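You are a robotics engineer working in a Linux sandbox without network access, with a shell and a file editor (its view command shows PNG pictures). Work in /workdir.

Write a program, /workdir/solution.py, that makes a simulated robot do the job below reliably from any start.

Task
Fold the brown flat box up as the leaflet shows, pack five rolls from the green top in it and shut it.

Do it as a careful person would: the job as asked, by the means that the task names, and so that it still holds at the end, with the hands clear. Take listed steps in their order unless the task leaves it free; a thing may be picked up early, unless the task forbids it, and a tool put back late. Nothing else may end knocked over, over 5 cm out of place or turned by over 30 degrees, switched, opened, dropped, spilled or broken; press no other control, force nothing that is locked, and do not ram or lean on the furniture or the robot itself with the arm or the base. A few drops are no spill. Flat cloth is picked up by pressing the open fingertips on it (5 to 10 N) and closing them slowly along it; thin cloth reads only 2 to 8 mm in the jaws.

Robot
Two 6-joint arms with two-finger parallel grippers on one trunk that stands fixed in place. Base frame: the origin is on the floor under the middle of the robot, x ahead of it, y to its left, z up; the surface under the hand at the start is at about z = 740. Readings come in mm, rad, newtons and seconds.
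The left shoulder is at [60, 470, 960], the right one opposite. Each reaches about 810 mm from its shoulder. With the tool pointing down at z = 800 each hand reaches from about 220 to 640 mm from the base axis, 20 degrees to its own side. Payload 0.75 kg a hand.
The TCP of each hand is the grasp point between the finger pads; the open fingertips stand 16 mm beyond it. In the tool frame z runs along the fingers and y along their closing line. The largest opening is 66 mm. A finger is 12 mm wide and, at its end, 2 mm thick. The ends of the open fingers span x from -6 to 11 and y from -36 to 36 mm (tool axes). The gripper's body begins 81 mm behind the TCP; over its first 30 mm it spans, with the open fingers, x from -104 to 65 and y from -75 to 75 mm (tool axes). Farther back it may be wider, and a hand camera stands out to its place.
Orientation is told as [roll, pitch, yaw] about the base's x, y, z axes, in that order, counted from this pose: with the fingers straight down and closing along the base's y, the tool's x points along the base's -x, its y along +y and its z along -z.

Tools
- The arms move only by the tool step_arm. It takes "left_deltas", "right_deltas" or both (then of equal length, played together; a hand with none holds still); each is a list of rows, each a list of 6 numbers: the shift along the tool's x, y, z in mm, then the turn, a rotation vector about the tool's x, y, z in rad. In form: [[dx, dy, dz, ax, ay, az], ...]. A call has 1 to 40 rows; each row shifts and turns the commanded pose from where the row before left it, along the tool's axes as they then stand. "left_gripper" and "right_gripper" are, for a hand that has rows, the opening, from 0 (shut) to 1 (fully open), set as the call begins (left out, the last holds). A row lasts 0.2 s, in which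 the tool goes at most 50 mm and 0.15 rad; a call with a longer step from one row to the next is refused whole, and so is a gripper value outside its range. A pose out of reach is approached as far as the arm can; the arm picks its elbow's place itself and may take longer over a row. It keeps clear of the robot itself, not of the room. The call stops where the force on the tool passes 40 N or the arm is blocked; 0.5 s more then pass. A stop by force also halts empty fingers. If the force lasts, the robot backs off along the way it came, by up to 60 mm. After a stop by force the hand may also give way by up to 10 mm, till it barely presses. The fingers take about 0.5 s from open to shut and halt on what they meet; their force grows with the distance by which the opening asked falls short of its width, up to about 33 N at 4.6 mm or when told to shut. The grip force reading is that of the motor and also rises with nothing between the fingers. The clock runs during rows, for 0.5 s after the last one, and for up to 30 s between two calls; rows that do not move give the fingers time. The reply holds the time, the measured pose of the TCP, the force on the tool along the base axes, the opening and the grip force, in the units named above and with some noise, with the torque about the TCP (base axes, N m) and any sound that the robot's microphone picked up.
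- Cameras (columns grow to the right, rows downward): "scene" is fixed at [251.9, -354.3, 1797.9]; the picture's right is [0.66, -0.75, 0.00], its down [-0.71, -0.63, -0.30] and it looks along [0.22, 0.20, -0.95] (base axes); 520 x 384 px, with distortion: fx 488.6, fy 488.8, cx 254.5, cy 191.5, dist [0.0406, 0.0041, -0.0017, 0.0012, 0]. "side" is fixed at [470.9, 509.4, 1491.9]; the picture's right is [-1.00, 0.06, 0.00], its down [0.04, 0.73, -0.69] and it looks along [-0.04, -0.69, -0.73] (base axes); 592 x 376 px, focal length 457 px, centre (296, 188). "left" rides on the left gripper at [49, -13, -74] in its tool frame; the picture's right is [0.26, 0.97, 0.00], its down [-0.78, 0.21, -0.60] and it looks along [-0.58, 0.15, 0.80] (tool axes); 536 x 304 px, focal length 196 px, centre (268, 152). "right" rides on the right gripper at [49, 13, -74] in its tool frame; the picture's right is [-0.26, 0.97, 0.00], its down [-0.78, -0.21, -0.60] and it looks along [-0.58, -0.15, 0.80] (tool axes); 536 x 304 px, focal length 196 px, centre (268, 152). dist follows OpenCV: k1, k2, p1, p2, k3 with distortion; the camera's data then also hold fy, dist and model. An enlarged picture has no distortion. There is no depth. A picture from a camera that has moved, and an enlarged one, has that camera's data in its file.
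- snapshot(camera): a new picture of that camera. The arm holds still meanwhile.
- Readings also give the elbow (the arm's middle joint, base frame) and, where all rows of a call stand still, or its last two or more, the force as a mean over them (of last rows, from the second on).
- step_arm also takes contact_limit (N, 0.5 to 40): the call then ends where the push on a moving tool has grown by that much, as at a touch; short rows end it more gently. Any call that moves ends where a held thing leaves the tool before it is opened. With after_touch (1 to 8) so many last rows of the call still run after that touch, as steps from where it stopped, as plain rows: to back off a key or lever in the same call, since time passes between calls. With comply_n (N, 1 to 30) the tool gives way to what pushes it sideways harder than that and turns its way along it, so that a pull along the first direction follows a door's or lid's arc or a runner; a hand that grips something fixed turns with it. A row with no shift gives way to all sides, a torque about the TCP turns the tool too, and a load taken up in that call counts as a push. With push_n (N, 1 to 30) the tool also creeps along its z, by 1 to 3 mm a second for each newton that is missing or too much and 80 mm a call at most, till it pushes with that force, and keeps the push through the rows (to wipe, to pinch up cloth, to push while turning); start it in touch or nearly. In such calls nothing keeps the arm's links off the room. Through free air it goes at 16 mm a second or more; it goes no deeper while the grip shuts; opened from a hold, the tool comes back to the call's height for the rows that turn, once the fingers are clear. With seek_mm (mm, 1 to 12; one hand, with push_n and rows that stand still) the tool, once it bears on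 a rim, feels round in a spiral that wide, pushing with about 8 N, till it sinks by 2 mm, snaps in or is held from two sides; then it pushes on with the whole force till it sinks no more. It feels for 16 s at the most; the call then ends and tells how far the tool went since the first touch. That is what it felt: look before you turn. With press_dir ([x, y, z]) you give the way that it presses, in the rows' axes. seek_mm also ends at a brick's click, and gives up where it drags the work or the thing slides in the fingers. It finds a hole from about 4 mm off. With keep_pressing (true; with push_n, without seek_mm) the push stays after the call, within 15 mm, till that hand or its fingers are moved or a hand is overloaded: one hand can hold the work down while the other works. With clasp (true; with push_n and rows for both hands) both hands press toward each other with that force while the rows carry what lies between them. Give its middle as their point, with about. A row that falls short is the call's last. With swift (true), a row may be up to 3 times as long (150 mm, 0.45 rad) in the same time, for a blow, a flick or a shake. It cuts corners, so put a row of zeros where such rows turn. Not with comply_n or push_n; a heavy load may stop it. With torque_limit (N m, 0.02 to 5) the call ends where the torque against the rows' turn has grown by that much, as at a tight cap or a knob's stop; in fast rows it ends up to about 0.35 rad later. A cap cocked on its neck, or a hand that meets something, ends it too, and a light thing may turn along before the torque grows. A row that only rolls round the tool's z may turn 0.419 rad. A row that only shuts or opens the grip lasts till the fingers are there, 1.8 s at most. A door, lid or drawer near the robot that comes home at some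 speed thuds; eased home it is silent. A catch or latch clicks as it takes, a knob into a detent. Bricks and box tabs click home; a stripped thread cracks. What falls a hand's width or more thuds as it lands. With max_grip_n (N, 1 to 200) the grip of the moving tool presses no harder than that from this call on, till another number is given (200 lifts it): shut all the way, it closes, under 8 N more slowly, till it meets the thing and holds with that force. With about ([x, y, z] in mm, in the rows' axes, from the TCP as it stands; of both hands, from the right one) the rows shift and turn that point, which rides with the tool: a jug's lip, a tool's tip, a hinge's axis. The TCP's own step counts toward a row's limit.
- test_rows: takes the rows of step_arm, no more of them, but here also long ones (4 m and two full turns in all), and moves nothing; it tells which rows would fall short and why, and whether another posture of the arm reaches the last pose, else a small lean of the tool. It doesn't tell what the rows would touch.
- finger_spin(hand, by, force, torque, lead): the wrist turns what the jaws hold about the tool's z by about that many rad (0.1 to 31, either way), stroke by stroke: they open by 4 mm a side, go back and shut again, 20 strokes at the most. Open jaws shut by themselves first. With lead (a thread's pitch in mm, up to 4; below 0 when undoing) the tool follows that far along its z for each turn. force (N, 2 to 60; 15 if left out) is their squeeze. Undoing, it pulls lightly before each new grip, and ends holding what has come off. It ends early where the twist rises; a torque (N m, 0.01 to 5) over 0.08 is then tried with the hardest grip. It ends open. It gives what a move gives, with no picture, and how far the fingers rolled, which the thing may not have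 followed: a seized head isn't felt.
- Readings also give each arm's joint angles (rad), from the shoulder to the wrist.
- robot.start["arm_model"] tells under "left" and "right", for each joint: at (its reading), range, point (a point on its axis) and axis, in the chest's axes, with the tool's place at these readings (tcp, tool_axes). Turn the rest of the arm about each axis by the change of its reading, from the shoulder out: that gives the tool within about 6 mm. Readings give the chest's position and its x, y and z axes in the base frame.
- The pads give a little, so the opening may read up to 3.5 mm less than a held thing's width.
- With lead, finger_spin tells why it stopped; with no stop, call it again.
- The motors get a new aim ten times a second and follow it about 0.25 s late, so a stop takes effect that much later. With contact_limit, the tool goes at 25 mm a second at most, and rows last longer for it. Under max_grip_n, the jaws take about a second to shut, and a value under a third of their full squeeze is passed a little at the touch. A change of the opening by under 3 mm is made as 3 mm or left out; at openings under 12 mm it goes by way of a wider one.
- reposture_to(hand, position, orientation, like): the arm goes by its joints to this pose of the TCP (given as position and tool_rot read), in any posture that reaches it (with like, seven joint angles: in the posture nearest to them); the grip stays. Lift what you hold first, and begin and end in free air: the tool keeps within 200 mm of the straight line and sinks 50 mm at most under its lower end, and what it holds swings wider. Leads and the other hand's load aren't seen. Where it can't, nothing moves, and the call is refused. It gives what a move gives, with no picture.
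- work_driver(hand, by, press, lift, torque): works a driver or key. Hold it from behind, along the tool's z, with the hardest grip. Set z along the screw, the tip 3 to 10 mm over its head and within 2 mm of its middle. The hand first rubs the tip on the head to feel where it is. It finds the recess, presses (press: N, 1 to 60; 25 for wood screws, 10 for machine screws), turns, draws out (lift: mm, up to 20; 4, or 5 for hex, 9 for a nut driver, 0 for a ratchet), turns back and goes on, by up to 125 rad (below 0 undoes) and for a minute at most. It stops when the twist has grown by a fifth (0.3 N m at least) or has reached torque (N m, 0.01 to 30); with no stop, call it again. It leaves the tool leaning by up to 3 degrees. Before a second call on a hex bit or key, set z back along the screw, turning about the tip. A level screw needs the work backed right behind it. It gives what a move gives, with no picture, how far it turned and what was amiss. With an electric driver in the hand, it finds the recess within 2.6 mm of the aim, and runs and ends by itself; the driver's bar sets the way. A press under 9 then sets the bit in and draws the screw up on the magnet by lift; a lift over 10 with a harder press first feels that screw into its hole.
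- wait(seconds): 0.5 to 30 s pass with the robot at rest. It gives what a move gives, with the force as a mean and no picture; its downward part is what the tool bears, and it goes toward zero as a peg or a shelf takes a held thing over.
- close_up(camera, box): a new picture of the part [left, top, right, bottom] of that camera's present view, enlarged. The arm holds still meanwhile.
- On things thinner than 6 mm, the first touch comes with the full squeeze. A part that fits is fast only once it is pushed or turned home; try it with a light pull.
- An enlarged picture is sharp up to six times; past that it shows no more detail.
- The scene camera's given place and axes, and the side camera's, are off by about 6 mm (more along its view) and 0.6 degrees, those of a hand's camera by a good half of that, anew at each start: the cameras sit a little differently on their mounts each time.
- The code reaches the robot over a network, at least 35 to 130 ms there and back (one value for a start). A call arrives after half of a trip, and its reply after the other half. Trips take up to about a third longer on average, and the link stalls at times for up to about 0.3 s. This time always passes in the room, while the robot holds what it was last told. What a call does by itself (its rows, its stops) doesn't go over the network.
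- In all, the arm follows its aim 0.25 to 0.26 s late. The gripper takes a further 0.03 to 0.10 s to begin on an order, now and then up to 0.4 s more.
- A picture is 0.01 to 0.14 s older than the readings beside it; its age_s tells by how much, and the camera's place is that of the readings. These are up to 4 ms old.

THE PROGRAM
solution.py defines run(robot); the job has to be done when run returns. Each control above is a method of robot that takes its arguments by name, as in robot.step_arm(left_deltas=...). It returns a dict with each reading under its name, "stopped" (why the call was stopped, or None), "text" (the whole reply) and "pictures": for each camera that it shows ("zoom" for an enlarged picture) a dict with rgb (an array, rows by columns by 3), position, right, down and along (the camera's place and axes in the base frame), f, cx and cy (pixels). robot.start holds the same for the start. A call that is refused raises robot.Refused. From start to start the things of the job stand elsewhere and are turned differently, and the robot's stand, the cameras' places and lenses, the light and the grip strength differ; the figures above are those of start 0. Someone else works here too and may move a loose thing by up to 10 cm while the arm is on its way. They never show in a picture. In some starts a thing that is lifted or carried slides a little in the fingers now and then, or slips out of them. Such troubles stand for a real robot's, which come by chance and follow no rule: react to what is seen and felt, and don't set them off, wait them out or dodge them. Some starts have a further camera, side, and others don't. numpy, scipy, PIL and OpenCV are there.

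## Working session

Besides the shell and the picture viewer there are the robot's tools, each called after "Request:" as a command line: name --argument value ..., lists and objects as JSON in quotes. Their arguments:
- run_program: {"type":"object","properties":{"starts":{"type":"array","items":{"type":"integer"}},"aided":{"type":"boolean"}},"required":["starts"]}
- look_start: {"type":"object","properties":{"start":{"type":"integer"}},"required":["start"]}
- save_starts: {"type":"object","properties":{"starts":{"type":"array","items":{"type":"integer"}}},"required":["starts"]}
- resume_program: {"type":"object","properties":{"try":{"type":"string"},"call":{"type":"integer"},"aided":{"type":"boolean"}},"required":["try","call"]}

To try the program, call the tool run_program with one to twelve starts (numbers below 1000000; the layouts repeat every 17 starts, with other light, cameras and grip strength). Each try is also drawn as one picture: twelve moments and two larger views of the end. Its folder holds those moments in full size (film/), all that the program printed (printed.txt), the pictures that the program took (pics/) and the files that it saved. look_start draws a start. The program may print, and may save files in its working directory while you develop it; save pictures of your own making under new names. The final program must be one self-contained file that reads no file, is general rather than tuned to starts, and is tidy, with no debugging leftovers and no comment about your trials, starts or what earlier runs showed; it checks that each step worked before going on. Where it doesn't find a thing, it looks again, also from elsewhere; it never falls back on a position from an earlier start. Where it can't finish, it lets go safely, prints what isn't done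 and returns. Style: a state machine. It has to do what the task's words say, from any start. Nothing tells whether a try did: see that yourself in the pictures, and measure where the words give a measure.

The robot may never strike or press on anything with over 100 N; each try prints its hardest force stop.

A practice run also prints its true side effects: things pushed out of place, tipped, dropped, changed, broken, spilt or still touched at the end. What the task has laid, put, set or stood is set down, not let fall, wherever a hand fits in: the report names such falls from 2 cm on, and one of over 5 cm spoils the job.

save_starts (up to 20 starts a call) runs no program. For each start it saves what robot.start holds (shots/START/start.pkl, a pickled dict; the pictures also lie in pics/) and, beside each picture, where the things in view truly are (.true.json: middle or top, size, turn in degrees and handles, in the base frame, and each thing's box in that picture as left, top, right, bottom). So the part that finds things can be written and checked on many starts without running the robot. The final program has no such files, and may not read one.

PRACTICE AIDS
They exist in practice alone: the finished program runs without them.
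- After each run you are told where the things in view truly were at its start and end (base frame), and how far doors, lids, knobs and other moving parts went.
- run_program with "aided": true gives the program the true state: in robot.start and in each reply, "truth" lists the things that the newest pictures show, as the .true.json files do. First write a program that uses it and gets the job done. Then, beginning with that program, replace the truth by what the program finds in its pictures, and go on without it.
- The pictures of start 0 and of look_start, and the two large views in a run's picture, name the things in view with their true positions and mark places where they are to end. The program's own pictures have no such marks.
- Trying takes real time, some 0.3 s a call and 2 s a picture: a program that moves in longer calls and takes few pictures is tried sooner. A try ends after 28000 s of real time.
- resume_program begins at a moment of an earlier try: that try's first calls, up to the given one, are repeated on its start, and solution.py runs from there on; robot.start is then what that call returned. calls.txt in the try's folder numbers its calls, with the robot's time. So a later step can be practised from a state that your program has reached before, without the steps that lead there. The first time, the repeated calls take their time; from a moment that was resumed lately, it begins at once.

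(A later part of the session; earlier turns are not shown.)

```bash
cd /workdir; sed -n 1,420p src/6_job.py
```

```text
# ------------------------------------------------------------------------------------------------------------- job

PARKED = {"left": frame(DOWN, (300, 430, 1000)), "right": frame(DOWN, (300, -600, 1000))}
SIDES_PLACE = on_table(420, -255)
FOLDING_PLACE = on_table(395, -85)
ROLL_AREA = (220, -260), (700, 340)
ROLL_SEATS = ((48, -43), (-48, -43), (48, 37), (-48, 37), (0, -3))
EARS = {end: [f"{side} {end} ear" for side in ("near", "far")] for end in ("back", "front")}
EAR_SWEEP = 168
LID_FLAPS = {"near wing": (85, 165), "far wing": (85, 165), "tuck": (55, 125)}
LOCKED = {**front_folds(90, 180), "near side": 89, "far side": 89, "near front ear": 90, "far front ear": 90}
FRONT_OPTIONS = [front_folds(front, lip) for front in range(0, 93, 6) for lip in range(0, 121, 8)]
FRONT_OPTIONS += [front_folds(90, 180)]
LOCK_OPTIONS = [{**LOCKED, **option, "near side": 74, "far side": 74} for option in FRONT_OPTIONS[:-1]] + [LOCKED]
LID_GUESSES = [{"back": back, "lid": lid} for back, lid in ((0, 0), (24, 0), (45, 15), (52, 47), (88, 90))]
LID_OPTIONS = [{"back": back, "lid": lid} for back in range(0, 91, 6) for lid in range(0, 97, 6)]


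def options_for(name):
    return [{name: fold} for fold in range(0, 101, 3)]


class Job:
    """The state machine. Each state does one step, checks it and gives the next state."""

    def __init__(self, robot):
        self.robot, self.world = robot, World()
        self.left, self.right = (Hand(name, robot, self.world) for name in ("left", "right"))
        self.left.other, self.right.other = self.right, self.left
        self.scene = View("scene", robot.start["pictures"]["scene"])
        self.rolls, self.green, self.packed = [], None, []
        self.pinning = None

    # ---- looking

    def park(self, *hands):
        for hand in hands or (self.left, self.right):
            if apart(hand.goal, PARKED[hand.name])[0] > 20:
                hand.travel(PARKED[hand.name], OPEN, above=230)

    def scene_view(self, points=None):
        """A picture from the scene camera, enlarged to the part that holds the points if there are any."""
        if points is None:
            picture = self.robot.snapshot(camera="scene")["pictures"]["scene"]
        else:
            self.scene.pose = self.world.camera(self.scene)
            at = self.scene.project(points)
            part = np.clip([*at.min(0), *at.max(0)], 0, [*self.scene.size] * 2)
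            picture = self.robot.close_up(camera="scene", box=[int(v) for v in part])["pictures"]["zoom"]
        view = View("scene", picture)
        view.pose = self.world.camera(view)
        return view

    def locate(self, yaws, guesses=({},)):
        """Finds the box anywhere in the scene camera's picture, with the best of some guesses at its folds."""
        self.park()
        view = self.scene_view()
        near = self.world.x[:2] if self.world.x[:2].any() else vec(450, -200)
        found = [(*find_box(view, {**self.world.folds(), **guess}, near, yaws), guess) for guess in guesses]
        place, quality, guess = max(found, key=lambda entry: entry[1])
        if quality < 0.3:
            raise Setback("the box is not in the picture")
        for index, (value, sigma) in enumerate(zip(place, (20, 20, 0.06))):
            self.world.reset(index, value, sigma)
        self.world.expect(guess, 8)
        self.world.see(view)

    def observe(self, hand, options=(), slack=4.0, earlier=()):
        """Looks at the box with a hand's camera; it may have slid by about `slack` since the last look."""
        self.world.loosen(slack, slack / 4)
        view = hand.look()
        if not (self.world.see(view, options, 12, earlier) or self.world.see(view, options, 40, earlier)):
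            raise Setback("the box does not look as expected")
        return view

    def look_from(self, hand, pose, options=(), slack=4.0, above=110, earlier=()):
        pose = within_reach(hand.name, pose)
        if pose is None:
            raise Setback("the box is out of reach")
        hand.travel(pose, OPEN, above)
        return self.observe(hand, options, slack, earlier)

    def calibrate(self, hand, centre, views):
        """Looks at the box in several postures, which tells how far off the arm's joints read."""
        for offset, toward, tilt, spin in views:
            tip = apply(self.world.box(), centre) + offset
            back = unit((SHOULDER[hand.name] - tip) * (1, 1, 0))
            while spare_reach(hand.name, pointing(tip, toward, tilt, spin)) < 20:
                tip = tip + 10 * back
            self.look_from(hand, pointing(tip, toward, tilt, spin), slack=0.3)

    def list_rolls(self):
        """Finds the rolls on the green top and maps where the top is free."""
        self.park()
        grid = level_grid(*ROLL_AREA, 5, TABLE_Z)
        views = [self.scene_view(grid[::10, ::10].reshape(-1, 3))]
        self.left.travel(pointing(vec(500, 230, TABLE_Z + 220)), OPEN)
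        views.append(self.left.look())
        self.rolls, green = [], np.zeros(grid.shape[:2], bool)
        for view in views:
            if len(self.rolls) + len(self.packed) < ROLLS:
                self.rolls += [roll for roll in find_rolls(view, *ROLL_AREA) if not self.in_box(roll)
                               and all(np.linalg.norm(roll - other) > 45 for other in self.rolls)]
            card, seen = view.from_above(view.card, grid)
            green |= (card < -0.3) & seen
        for roll in self.rolls:
            green |= np.linalg.norm(grid[..., :2] - roll, axis=2) < ROLL_RADIUS + 14
        green = cv2.morphologyEx(green.astype(np.uint8), cv2.MORPH_CLOSE, np.ones((3, 3), np.uint8))
        margin = 5 * cv2.distanceTransform(green, cv2.DIST_L2, 5)
        self.green = [grid[margin > least][:, :2] for least in (ROLL_RADIUS + 10, ROLL_RADIUS - 2)]

    def rolls_in_box(self):
        view = self.look_from(self.left, self.world.box() @ pointing(vec(-40, 85, 125), -70, 5))
        middle = self.world.x[:2]
        return [roll for roll in find_rolls(view, middle - 110, middle + 110, TABLE_Z + CARD, 1.0)
                if self.in_box(roll)]

    def in_box(self, point):
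        return (np.abs(apply(inverse(self.world.box()), vec(*point, 0))[:2]) < (106, 81)).all()

    # ---- holding and shifting the box

    def pin(self, hand):
        """Holds the base down with a hand's open fingertips, leaning away from the other hand."""
        if self.pinning is hand:
            return
        self.unpin()
        end = -1 if hand is self.right else 1

        def pose(height):
            return self.world.box() @ pointing(vec(0, 68 * end, height + 2.3), -90 * end, 28, 180)

        hand.other.travel(self.world.box() @ pointing(vec(0, -200 * end, 110), 90 * end, 20))
        hand.travel(pose(90), 46, settle=1, tolerance=3)
        hand.move([pose(10)], step=25, settle=1)
        self.pinning = hand
        hand.send(hand.plan([pose(2)], 4, 0.1) + hand.plan([pose(1)], 0.3, 0.1, 22))

    def unpin(self):
        hand, self.pinning = self.pinning, None
        if hand:
            start = hand.goal
            hand.send(hand.plan([up(5) @ start], 2, 0.1) + hand.plan([up(95) @ start], 30, 0.1))

    def drag_blank(self):
        """Shifts and turns the flat blank, with the fingertips pressed on it, until its near side lies handy."""
        hand = self.right
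        for _ in range(4):
            turned = on_table(*self.world.x[:2], np.clip(self.world.x[2], -0.15, 0.5))
            nearest = apply(turned, np.vstack(list(CORNERS.values())))[:, 0].min()
            by = max(266 - apply(turned, vec(-160, 0, 0))[0], min(200 - nearest, 0))
            askew = apart(turned, self.world.box())[1] > 9
            if -30 < by < 10 and not askew:
                return

            def pose(height, k=0.0):
                held = pointing(vec(0, -230 if askew else -40, height))
                return between(self.world.box(), shift(by, 0, 0) @ turned, k) @ held

            self.look_from(hand, pose(70))
            hand.move([pose(10)], step=20)
            hand.send(hand.plan([pose(2)], 4, 0.1) + hand.plan([pose(1)], 0.5, 0.1, 10)
                      + hand.plan([pose(1, k) for k in (0.3, 0.6, 1)], 12, 0.05, 10)
                      + hand.plan([pose(5, 1)], 2, 0.1) + hand.plan([pose(70, 1)], 30, 0.1))
            self.locate(self.world.x[2] + np.radians(np.arange(-60, 61, 4)))

    def bring(self, goal, mm=14, degrees=4):
        """Slides the box by its near side wall until it stands at the goal."""
        hand = self.right
        for _ in range(3):
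            distance, angle = apart(self.world.box(), goal)
            if distance < mm and angle < degrees:
                return
            self.unpin()
            self.park(self.left)
            across, fold = Across(hand, "near side"), max(self.world.fold("near side"), 84)

            def pose(width, lift=0.0):
                return up(lift) @ across.middle(36 * xz(fold) - HALF * EZ, fold - 90, width)

            hand.travel(pose(40, 45), 40)
            self.observe(hand)
            hand.move([pose(40)], step=15, settle=1)
            hand.push([pose(2)], 0)
            start = self.world.box()
            path = [between(start, goal, k) @ inverse(start) @ pose(2, 1.5) for k in np.linspace(0, 1, 6)]
            hand.push(path + [up(-1.5) @ path[-1]], step=20, twist=0.06)
            self.world.moved_to(goal)
            hand.set_width(40, rows=1)
            hand.move([pose(40, 70)])
            self.observe(hand, slack=8)
        raise Setback("the box does not come to its place")

    def hold_front(self, along, lean):
        """Takes the locked front wall in the left hand's jaws."""
        hand = self.left
        across = Across(hand, "front", along, lean)
        hand.travel(across.middle(vec(-3.5, 0, 75), 0, 36), 36)
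        self.observe(hand)
        hand.move([across.middle(vec(-3.5, 0, 14), 0, 36)], step=15, settle=1)
        hand.set_width(0)
        if not 5 < hand.width < 14:
            raise Setback("the front wall is not in the jaws")

    def let_front_go(self):
        self.left.set_width(34)
        self.left.move([up(65) @ self.left.goal])

    # ---- folding

    def measure_flap(self, across, name):
        """Gives a flap's fold, seen from high up outside its crease and from inside."""
        views = []
        for out, height, back, slack in ((50, 190, 50, 12), (-55, 110, 60, 0.5)):
            pose = across.middle(vec(out, 0, height), 0, OPEN) @ shift(back, 0, 0)
            views.append(self.look_from(across.hand, pose, options_for(name), slack, earlier=views))
        return self.world.fold(name)

    def fold_flap(self, name, enough, last):
        """Folds a flap over with the right hand, pass by pass, until it stays up by itself."""
        hand, reached = self.right, 0.0
        for _ in range(8):
            across = Across(hand, name, FLAP_ALONG[name])
            if self.measure_flap(across, name) >= enough - (6 if reached > last - 5 else 0):
                return
            work = FlapPass(across, name)
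            hand.move([work.over(70), work.over()], work.width)
            self.observe(hand, slack=0.5)
            work = FlapPass(across, name)
            work.land()
            reached = work.fold(last)
            self.world.expect({name: max(rest_after(reached), work.start)}, 10)
            self.world.expect({ear: self.world.fold(ear) for ear in carried_by([name]) - {name}}, 1.5)
        raise Setback(f"the {name} does not stay up")

    def sweep_ear(self, hand, name):
        """Turns an ear in, far past its place. The finger pushes low, so that the side wall doesn't give instead."""
        def pose(fold):
            return ear_pose(hand, name, fold)

        astride = ear_pose(hand, name, 0, OPEN, 32)
        hand.travel(up(65) @ astride, OPEN)
        self.observe(hand, slack=1)
        hand.move([up(10) @ ear_pose(hand, name, 0, OPEN, 32)], step=20, settle=1, tolerance=2)
        hand.push([ear_pose(hand, name, 0, gap=6)], 20, step=4, settle=1)
        for folds in np.split(np.linspace(0, EAR_SWEEP, 18), 6):
            hand.push([pose(fold) for fold in folds], step=6)
        hand.push([pose(EAR_SWEEP + 6)], step=8)
        hand.push([pose(fold) for fold in np.linspace(EAR_SWEEP, 75, 6)] + [up(75) @ pose(75)], step=15)
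        self.world.expect({name: 85, PANELS[name][0]: 72}, 6)

    def turn_ears_in(self, hand, end):
        self.bring(FOLDING_PLACE, 20, 6)
        self.pin(hand.other)
        for name in EARS[end]:
            for _ in range(3):
                if self.world.fold(name) > 72:
                    break
                self.sweep_ear(hand, name)
                self.look_from(hand, self.world.box() @ ear_view(name), options_for(name))
            else:
                raise Setback(f"the {name} does not stay in")

    def look_at_front(self):
        """Gives the folds of the front wall and of its lip, the rim with the inner wall."""
        across = Across(self.left, "front")
        self.look_from(self.left, across.outer(vec(75, 0, 120), -5) @ shift(45, 0, 0), FRONT_OPTIONS)
        return max(self.world.fold("front"), 0), max(self.world.fold("rim") + self.world.fold("inner"), 0)

    def lift_front(self, front, lip):
        """Goes under the raised lip and carries the front wall upright."""
        hand = self.left
        across = Across(hand, "front")

        def outer(point):
            return across.outer(point, -35)

        depth = min((lip_point(front, lip, 57.5)[2] - 2) / sin(50), 32)
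        path = [lip_point(front + b, l, 57.5) - depth * xz(max(front + b + l, 50)) for b, l in ((0, lip), (0, 35), (5, 50))]
        hand.travel(outer(path[0] + vec(45, 0, 25)), OPEN)
        hand.move([outer(path[0] + vec(20, 0, 1)), outer(path[0] + vec(4, 0, 0))], step=10, settle=1)
        rise = ((10, 45, 20), (20, 42, 14), (35, 38, 14), (50, 36, 14), (65, 36, 14), (80, 36, 14), (94, 36, 14))
        path += [lip_point(*stage) for stage in rise if stage[0] > front + 5]
        hand.push([outer(point) for point in path], step=5)
        back = lip_point(70, 30, 14), lip_point(50, 25, 14), lip_point(45, 22, 14, 25), lip_point(45, 22, 70, 45)
        hand.push([outer(point) for point in back], step=10)
        self.world.expect(front_folds(40, 24), 10)
        self.world.expect({name: self.world.fold(name) - 5 for name in ("near side", "far side")}, 6)

    def hold_side(self, name, press=0):
        """Takes a side wall in the right hand's jaws and holds it a little past upright."""
        hand, box = self.right, self.world.box()
        hand.move([up(max(TABLE_Z + 90 - hand.goal[2, 3], 0)) @ hand.goal, side_pose(box, name, 30, 90, 9, 45)],
                  48, FULL_GRIP, step=25)
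        hand.move([side_pose(box, name, 30, 90, 9)], step=15, settle=1)
        hand.push([side_pose(box, name, 30, 90, 4)] + [side_pose(box, name, 30, 94)] * 2, 0)
        if press:
            hand.push([side_pose(box, name, 29.5, 94)], step=0.2, press=press)

    def let_side_go(self, name):
        hand, box = self.right, self.world.box()
        hand.push([side_pose(box, name, 30, 92)])
        hand.set_width(30, rows=1)
        hand.move([side_pose(box, name, 30, 90, 0, 50)])

    def roll_lip_over(self, lip):
        """Pushes the front wall up against the ears, sets the sides upright and squeezes the lip down inside."""
        hand = self.left
        across = Across(hand, "front", -35, -10)

        def pose(point, roll, width):
            return across.inner(point + 3 * xz(roll), roll, width)

        def fold_to(stages, width):
            hand.push([pose(lip_point(b, l, 33), roll, width) for b, l, roll in stages], width,
                      step=4, settle=1, tolerance=2)

        hand.travel(pose(vec(140, 0, 45), -42, 4), 4, above=150)
        self.unpin()
        self.hold_side("near side", press=7)
        hand.move([pose(vec(122, 0, 22), -42, 4)], step=15, settle=1)
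        hand.push([pose(vec(90, 0, 24), -42, 4), pose(lip_point(30, lip, 33), -42, 4)], step=6)
        fold_to(((45, lip, -44), (65, max(lip, 25), -42), (85, max(lip, 30), -36)), 4)
        fold_to(((92, max(lip, 40), -32), (92, max(lip, 60), -30)), 50)
        fold_to(((92, 82, -28),), 50)
        self.let_side_go("near side")
        self.hold_side("far side")
        self.let_side_go("far side")
        self.world.expect({**LOCKED, **front_folds(90, 82)}, 3)
        self.observe(self.right)
        self.push_lip_down()
        self.world.expect(LOCKED, 2)

    def push_lip_down(self):
        """Leads the inner wall down to the front wall. At last the jaws are rolled, to lift its tabs over the base."""
        hand = self.left
        across = Across(hand, "front", -35)
        for fold, roll, r, press in ((92, -25, 38, 4), (112, -20, 40, 5), (130, -12, 43, 5), (145, -3, 47, 5),
                                     (154, 6, 51, 5), (160, 14, 52, 4), (180, 14, 52, 3)):
            point = lip_point(90, fold, r) + 3 * xz(roll) * np.clip((150 - fold) / 40, 0, 1)
            top = vec(HALF, 0, WALL) - point
            width = max(top[0] / cos(roll), top @ xz(roll - PAD_SLOPE))
            pose = across.inner(point, roll, width, np.interp(roll, (-20, 6), (-10, -22)))
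            hand.push([pose], width if fold < 180 else 0, FULL_GRIP, step=4, twist=0.06, press=press,
                      at=-across.side * width / 2 * (fold < 150))
        hand.set_width(0, rows=3)
        if hand.width > 21:
            raise Setback("the inner wall does not come to the front wall")

    def click_tabs(self, along):
        """Squeezes the two front walls together and rocks them until the tabs have clicked into the base."""
        hand = self.left
        across = Across(hand, "front", along, -22)

        def pose(width, height, roll):
            return across.middle(vec(-3.5, 0, height), roll, width)

        if hand.clicks < 2:
            hand.set_width(36, grip=FULL_GRIP)
            hand.move([pose(36, 22, -6)], step=15, settle=1)
            hand.set_width(0, rows=3)
        for roll in (0, 5, 10, 15, 18):
            if hand.clicks < 2:
                hand.push([pose(10, 22, roll)], twist=0.03, press=4)
        hand.push([pose(10, 22, 0)], press=2)
        hand.set_width(40)
        hand.move([pose(40, 80, 0)])

    def check_front(self):
        front, lip = self.look_at_front()
        if front < 84 or lip < 150:
            raise Setback("the front wall has not locked")
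        self.world.expect(LOCKED, 1)

    # ---- lid

    def swing_lid_up(self, across, low):
        """Goes under the open lid and carries it over the upright back wall."""
        hand = self.right
        hand.move([paddle(across, low, 0, width=20)], step=16)
        rise = [stage for stage in ((25, 4), (33, 7), (42, 9), (52, 11), (62, 12), (72, 12), (82, 12), (90, 13))
                if stage[0] > low + 5]
        hand.push([paddle(across, *stage, width=np.interp(stage[0], (25, 55), (20, OPEN))) for stage in rise], OPEN,
                  step=14)
        for stages in (((22, 122), (29, 100), (35, 76)), ((40, 58), (46, 53))):
            hand.push([paddle(across, 90, lid, at) for lid, at in stages], step=8, settle=1)

    def push_back_wall_up(self, across, back, lid):
        """Sets the back wall upright under a lid that is folded already, and slides one finger up onto the lid."""
        hand = self.right
        path = [across.inner(44 * xz(fold) + 4.5 * EX, -45, 20) for fold in np.linspace(back - 30, 91, 6)]
        hand.move([shift(*across.frame[:3, 0] * 50) @ path[0], path[0]], step=25, settle=1)
        hand.push(path, step=5, settle=1)
        hand.push([across.inner(vec(3, 0, WALL + 2), -45, 20)], step=3)
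        for at, width in ((8, 20), (22, 35), (36, 50), (50, OPEN)):
            hand.push([paddle(across, 90, lid + 4, at, width)], width, step=5)

    def lower_lid(self, across, rise):
        """Presses the lid down, as hard as its wings need, until it is open by this angle; gives the angle reached."""
        hand, goal, press = self.right, paddle(across, 90, 90 - rise, 48), self.right.press
        fingertip = TIP - across.side * OPEN / 2 * EY
        for _ in range(4):
            hand.push([goal], step=3, press=press, at=-across.side * OPEN / 2)
            miss = (apply(hand.pose, fingertip) - apply(goal, fingertip)) @ across.frame[:3, :3] @ xz(90 - rise)
            if miss < 1.5 or press >= 18:
                break
            press = min(press + 0.6 * miss, 18)
        return rise + math.degrees(miss / 48)

    def tuck_in(self, front, behind, rise):
        """Holds the tuck flap bent in while the lid comes down, until its end is behind the front wall."""
        hand, tuck = self.left, self.world.fold("tuck")
        hand.move([poke(front, 115, 50), poke(front, 115, 105), poke(front, *tuck_face(rise, tuck, 32, 10))],
                  step=15, settle=1)
        for folds in ((tuck, 80, 100), (118,)):
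            hand.push([poke(front, *tuck_face(rise, fold, 32)) for fold in folds], step=6, settle=1)
        for aim, fold, r in ((20, 118, 30), (16, 114, 27), (12, 108, 22)):
            rise = max(self.lower_lid(behind, aim), 12)
            hand.push([poke(front, *tuck_face(rise, fold, r))], step=4)
        hand.move([poke(front, 100, 68), poke(front, 130, 100)], step=15)
```

```bash
cd /workdir; sed -n 420,760p src/6_job.py
```

```text
        hand.move([poke(front, 100, 68), poke(front, 130, 100)], step=15)

    # ---- rolls

    def hold_for(self, hand, point, tilt, others):
        """The pose in which a hand has a roll at a point of the top or of the box, or None."""
        if not self.in_box(point):
            return roll_hold(hand.name, point, tilt, others)
        return roll_hold(hand.name, point, tilt, others, TABLE_Z + CARD,
                         lambda pose: clear_of_walls(self.world.box(), pose))

    def plan_carry(self, hand, roll, spots, others):
        """The least tilted poses in which to take a roll and to put it on the first of the spots within reach."""
        for tilt in range(0, 41, 4):
            take = self.hold_for(hand, roll, tilt, others)
            for spot in () if take is None else spots:
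                put = self.hold_for(hand, spot, tilt, others)
                if put is not None:
                    return take, put, spot
        raise Setback("a roll cannot be carried to its place")

    def carry(self, hand, roll, spots, others, lift):
        """Takes a roll, lifts it by so much and sets it down on one of the spots; gives that spot."""
        for _ in range(4):
            aimed, take = roll, self.plan_carry(hand, roll, spots, others)[0]
            hand.travel(up(55 if self.in_box(roll) else 45) @ take, OPEN, above=100)
            seen = [found for found in find_rolls(hand.look(), aimed - 110, aimed + 110, take[2, 3] - 23, 1.0)
                    if all(np.linalg.norm(found - other) > 25 for other in others)]
            if not seen:
                raise Setback("a roll is not where it was")
            roll = min(seen, key=lambda found: np.linalg.norm(found - aimed))
            if np.linalg.norm(roll - aimed) < 20:
                break
        take, put, spot = self.plan_carry(hand, roll, spots, others)
        hand.move([up(22) @ take], settle=1, tolerance=2)
        hand.move([take], step=15, settle=1)
        hand.set_width(0)
        if not 48 < hand.width < 57:
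            raise Setback("the roll is not in the jaws")
        hand.taken_at = take
        hand.travel(up(lift) @ put, above=lift + 23, settle=1, tolerance=2)
        self.set_down(hand, put)
        return spot

    @staticmethod
    def set_down(hand, pose):
        hand.move([up(1) @ pose], step=15, settle=1)
        hand.taken_at, held = None, hand.width > 46
        hand.set_width(60, rows=1)
        hand.move([up(70) @ pose])
        if not held:
            raise Setback("the roll has slipped from the jaws")

    def shift_roll(self, hand, index, allowed, cost):
        """Carries a roll low over the top to the best of the allowed spots that is free."""
        others = self.rolls[:index] + self.rolls[index + 1:]
        spots = [spot for area in self.green for spot in sorted(filter(allowed, area), key=cost)
                 if all(np.linalg.norm(spot - other) > 63 for other in others)]
        self.rolls[index] = self.carry(hand, self.rolls[index], spots, others, 27)

    @staticmethod
    def is_aside(point, margin=0):
        return (point - margin > (270, 165)).all() and np.linalg.norm(point - SHOULDER["left"][:2]) + margin < 650

    def put_rolls_aside(self):
        """Brings all rolls on the top to the left, off the place where the box is folded and near the left hand."""
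        for index in sorted(range(len(self.rolls)), key=lambda i: -self.rolls[i][1]):
            if self.is_aside(self.rolls[index]):
                continue
            left, right = (np.linalg.norm(self.rolls[index] - SHOULDER[name][:2]) for name in ("left", "right"))
            if left > max(right, 680):
                self.park(self.left)
                self.shift_roll(self.right, index, lambda spot: spot[0] > 330,
                                lambda spot: np.linalg.norm(spot - (380, -10)))
                self.park(self.right)
            self.shift_roll(self.left, index, lambda spot: self.is_aside(spot, 12),
                            lambda spot: 5 * abs(spot[1] - 210) + spot[0])

    # ---- states

    def survey(self):
        self.locate(np.radians(np.arange(-180, 180, 4)))
        self.calibrate(self.right, vec(0, -70, 0), (((-60, -50, 115), 80, 0, 0), ((-20, 70, 95), 110, 20, -90),
                                                    ((-100, 40, 95), -140, 18, -130)))
        self.park(self.right)
        self.calibrate(self.left, vec(0, 150, 0), (((-20, 90, 115), -80, 20, 0), ((-90, 70, 95), -60, 15, -45),
                                                   ((20, 70, 90), -70, 35, 50)))
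        return "clear"

    def clear(self):
        for _ in range(3):
            self.list_rolls()
            if len(self.rolls) < ROLLS:
                raise Setback(f"only {len(self.rolls)} rolls are to be seen")
            if all(self.is_aside(roll) for roll in self.rolls):
                return "near_side"
            self.put_rolls_aside()
        raise Setback("the rolls do not stay aside")

    def near_side(self):
        self.park(self.left)
        if self.world.fold("near side") < 30:
            self.drag_blank()
        self.fold_flap("near side", 78, 148)
        return "far_side"

    def far_side(self):
        self.bring(SIDES_PLACE)
        self.fold_flap("far side", 78, 148)
        return "lip"

    def lip(self):
        self.bring(SIDES_PLACE, 35, 12)
        self.fold_flap("rim", 20, 64)
        return "back_ears"

    def back_ears(self):
        self.turn_ears_in(self.right, "back")
        return "front_ears"

    def front_ears(self):
        self.turn_ears_in(self.left, "front")
        return "front_wall"

    def front_wall(self):
        self.bring(FOLDING_PLACE, 30, 10)
        self.pin(self.right)
        for _ in range(4):
            front, lip = self.look_at_front()
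            if front > 26:
                return "lock"
            self.lift_front(front, max(lip, 15))
        raise Setback("the front wall does not stay up")

    def lock(self):
        lip = self.world.fold("rim") + self.world.fold("inner")
        if lip < 150:
            self.left.clicks = 0
            self.roll_lip_over(lip)
            self.click_tabs(-40)
        self.unpin()
        self.check_front()
        for along in (40, -40):
            if self.left.clicks < 2:
                self.park(self.right)
                self.hold_front(along, -22)
                self.click_tabs(along)
                self.check_front()
        return "lid_flaps"

    def lid_flaps(self):
        self.park(self.left)
        for name, (enough, last) in LID_FLAPS.items():
            if self.world.fold(name) < enough:
                self.bring(on_table(418, -110), 60 if name != "near wing" or self.world.x[0] > 408 else 8, 10)
                self.fold_flap(name, enough, last)
        return "to_rolls"

    def to_rolls(self):
        self.bring(FOLDING_PLACE, 50, 10)
        self.right.travel(self.world.box() @ pointing(vec(0, -220, 110), 90, 20), OPEN)
        self.hold_front(-40, -22)
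        start, held = self.world.box(), self.left.goal
        goal = on_table(395, min(60, *(roll[1] - 148 for roll in self.rolls)))
        self.left.push([up(1) @ between(start, goal, k) @ inverse(start) @ held for k in (0.3, 0.6, 1)],
                       step=15, settle=1)
        self.world.moved_to(goal)
        self.let_front_go()
        return "back_wall"

    def back_wall(self):
        for _ in range(3):
            if self.look_at_lid()[0] > 15:
                self.park(self.right)
                return "pack"
            self.crease_back()
        raise Setback("the lid does not stay off the top")

    def crease_back(self):
        """Tips the empty box forward, goes under the lid and raises it once, so that it stays off the top."""
        left, right = self.left, self.right
        self.hold_front(0, 0)
        across, box, held = Across(right, "back"), self.world.box(), left.goal
        right.travel(across.inner(vec(250, 0, 40), -45, 20), 20, above=150)

        def tipped(angle):
            return box @ about(vec(0, 83, 0), turn_deg(-EX, angle)) @ inverse(box) @ held

        left.push([tipped(angle) for angle in (5, 10, 17)], twist=0.06)
        right.push([paddle(across, back, lid, width=20) for back, lid in ((14, 0), (20, 2), (25, 4))], step=16)
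        left.push([tipped(angle) for angle in (12, 6, 0)], twist=0.06, press=3)
        rise = (33, 7), (42, 9), (52, 11), (62, 12), (72, 12), (80, 12)
        right.push([paddle(across, back, lid, width=20) for back, lid in rise], step=14)
        right.push([paddle(across, back, lid, width=20) for back, lid in rise[-2::-1] + ((22, 3), (12, 0))]
                   + [across.inner(vec(260, 0, 45), -45, 20)], step=20)
        self.let_front_go()
        self.world.expect({"back": 24, "lid": 0}, 8)

    def look_at_lid(self):
        """Gives the folds of the back wall and of the lid."""
        self.look_from(self.right, self.world.box() @ pointing(vec(-150, -170, 200), 20, 5), LID_OPTIONS, above=200)
        return self.world.fold("back"), self.world.fold("lid")

    def pack(self):
        for _ in range(ROLLS + 3):
            inside = self.rolls_in_box()
            seats = {seat: apply(self.world.box(), vec(*seat, 0))[:2] for seat in ROLL_SEATS}
            self.packed = [seat for seat in self.packed if any(np.linalg.norm(seats[seat] - roll) < 14 for roll in inside)]
            if len(self.packed) == ROLLS:
                return "shut"
            strays = [roll for roll in inside if all(np.linalg.norm(seats[seat] - roll) >= 14 for seat in self.packed)]
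            if not (strays or self.rolls):
                self.list_rolls()
            if not (strays or self.rolls):
                raise Setback("a roll is missing")
            seat = next(seat for seat in ROLL_SEATS if seat not in self.packed)
            roll = strays[0] if strays else self.rolls.pop(0)
            others = [other for other in inside + self.rolls if other is not roll]
            self.carry(self.left, roll, [seats[seat]], others, 24 if strays else 62)
            self.packed.append(seat)
        raise Setback("the rolls do not stay in their places")

    def shut(self):
        back, lid = self.look_at_lid()
        front, behind = Across(self.left, "front"), Across(self.right, "back")
        self.look_from(self.left, poke(front, 125, 80, -35))
        self.left.move([poke(front, 100, 42), poke(front, 83, 42)], 0, step=12, settle=1)
        self.right.travel(behind.inner(vec(260, 0, 45), -45, 20), 20, above=200)
        if lid < 25:
            self.swing_lid_up(behind, back + 0.7 * lid - 9)
        else:
            self.push_back_wall_up(behind, back, lid)
        for rise in (36, 30, 25):
            reached = self.lower_lid(behind, rise)
        if reached > 33:
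            raise Setback("the lid's wings do not go in")
        self.tuck_in(front, behind, reached)
        for rise in (7, 3):
            self.lower_lid(behind, rise)
        off = paddle(behind, 90, 84, 48)
        self.right.send(self.right.plan([off], 1, 0.1) + self.right.plan([off @ shift(0, 0, -70)], 20, 0.1))
        self.world.expect({"back": 88, "lid": 90, "tuck": 88, "near wing": 88, "far wing": 88,
                           "near back ear": 90, "far back ear": 90}, 2)
        return "check"

    def check(self):
        hand = self.left

        def pose(height):
            return self.world.box() @ pointing(vec(0, 55, height), 0, 0, 90)

        self.park(self.right)
        for least in (-9, 3, 6):
            self.look_from(hand, self.world.box() @ pointing(vec(-30, 150, 110), -70, 10), LID_OPTIONS)
            gap = 180 - self.world.fold("back") - self.world.fold("lid")
            if gap > 14:
                break
            if gap < least:
                self.park()
                return "done"
            hand.travel(pose(100), 50)
            hand.move([pose(90)], step=10, settle=1)
            hand.push([pose(60), pose(54)], step=4, press=2 + max(least, 0), settle=2)
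            hand.send(hand.plan([pose(60)], 2, 0.1) + hand.plan([pose(110)], 25, 0.1))
        raise Setback("the lid does not stay shut")

    def let_go(self):
        """Sets down what is carried, opens both hands and lifts them clear."""
        self.pinning = None
        for hand in (self.left, self.right):
            hand.drop_plans()
            back, hand.taken_at = hand.taken_at, None
            if back is not None and hand.width > 46:
                hand.travel(up(30) @ back, above=90)
                self.set_down(hand, back)
            elif hand.pose[2, 3] < TABLE_Z + 130:
                hand.set_width(min(max(hand.width + 12, 30), OPEN), grip=FULL_GRIP)
                hand.move([hand.pose @ shift(0, 0, -75)], step=15)

    def recover(self, unsure):
        """Lets go, finds the box again and measures the folds that were being worked on."""
        self.let_go()
        guesses = LID_GUESSES if LID_OPTIONS in unsure else [{}]
        self.locate(self.world.x[2] + np.radians(np.arange(-45, 46, 3)), guesses)
        if unsure:
            view = self.scene_view(apply(self.world.box(), level_grid((-190, -360), (191, 221), 20, 40).reshape(-1, 3)))
            for options in unsure:
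                self.world.see(view, options, reach=24)


Step = collections.namedtuple("Step", "words retry unsure")
STEPS = {
    "survey": Step("finding the box", "survey", []),
    "clear": Step("putting the rolls aside", "clear", []),
    "near_side": Step("folding up the near side", "near_side", [options_for("near side")]),
    "far_side": Step("folding up the far side", "far_side", [options_for("far side")]),
    "lip": Step("creasing the front wall's lip", "lip", [FRONT_OPTIONS]),
    "back_ears": Step("turning in the back ears", "back_ears", [options_for(ear) for ear in EARS["back"]]),
    "front_ears": Step("turning in the front ears", "front_ears", [options_for(ear) for ear in EARS["front"]]),
    "front_wall": Step("folding up the front wall", "front_wall", [FRONT_OPTIONS]),
    "lock": Step("locking the front wall", "front_wall", [LOCK_OPTIONS]),
    "lid_flaps": Step("folding the lid's flaps", "lid_flaps", [options_for(flap) for flap in LID_FLAPS]),
    "to_rolls": Step("bringing the box to the rolls", "to_rolls", []),
    "back_wall": Step("creasing the back wall", "back_wall", [LID_OPTIONS]),
    "pack": Step("packing the rolls", "pack", []),
    "shut": Step("shutting the lid", "shut", [LID_OPTIONS, options_for("tuck")]),
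    "check": Step("pressing the lid home", "shut", [LID_OPTIONS, options_for("tuck")]),
}
TRIES = 6


def run(robot, job=None, state="survey"):
    job = job or Job(robot)
    setbacks, failed = collections.Counter(), None
    while state != "done" and max(setbacks.values(), default=0) < TRIES:
        try:
            if failed:
                job.recover(STEPS[failed].unsure)
            failed = None
            state = getattr(job, state)()
        except (Setback, robot.Refused) as trouble:
            failed = failed or state
            print(f"Setback in {STEPS[failed].words}: {trouble}")
            setbacks[failed] += 1
            state = STEPS[failed].retry
    if state == "done":
        print("The box is folded, packed with five rolls and shut.")
        return
    with contextlib.suppress(Setback, robot.Refused):
        job.let_go()
        job.park()
    print("Not done:", ", ".join(step.words for step in list(STEPS.values())[list(STEPS).index(state):]))
```

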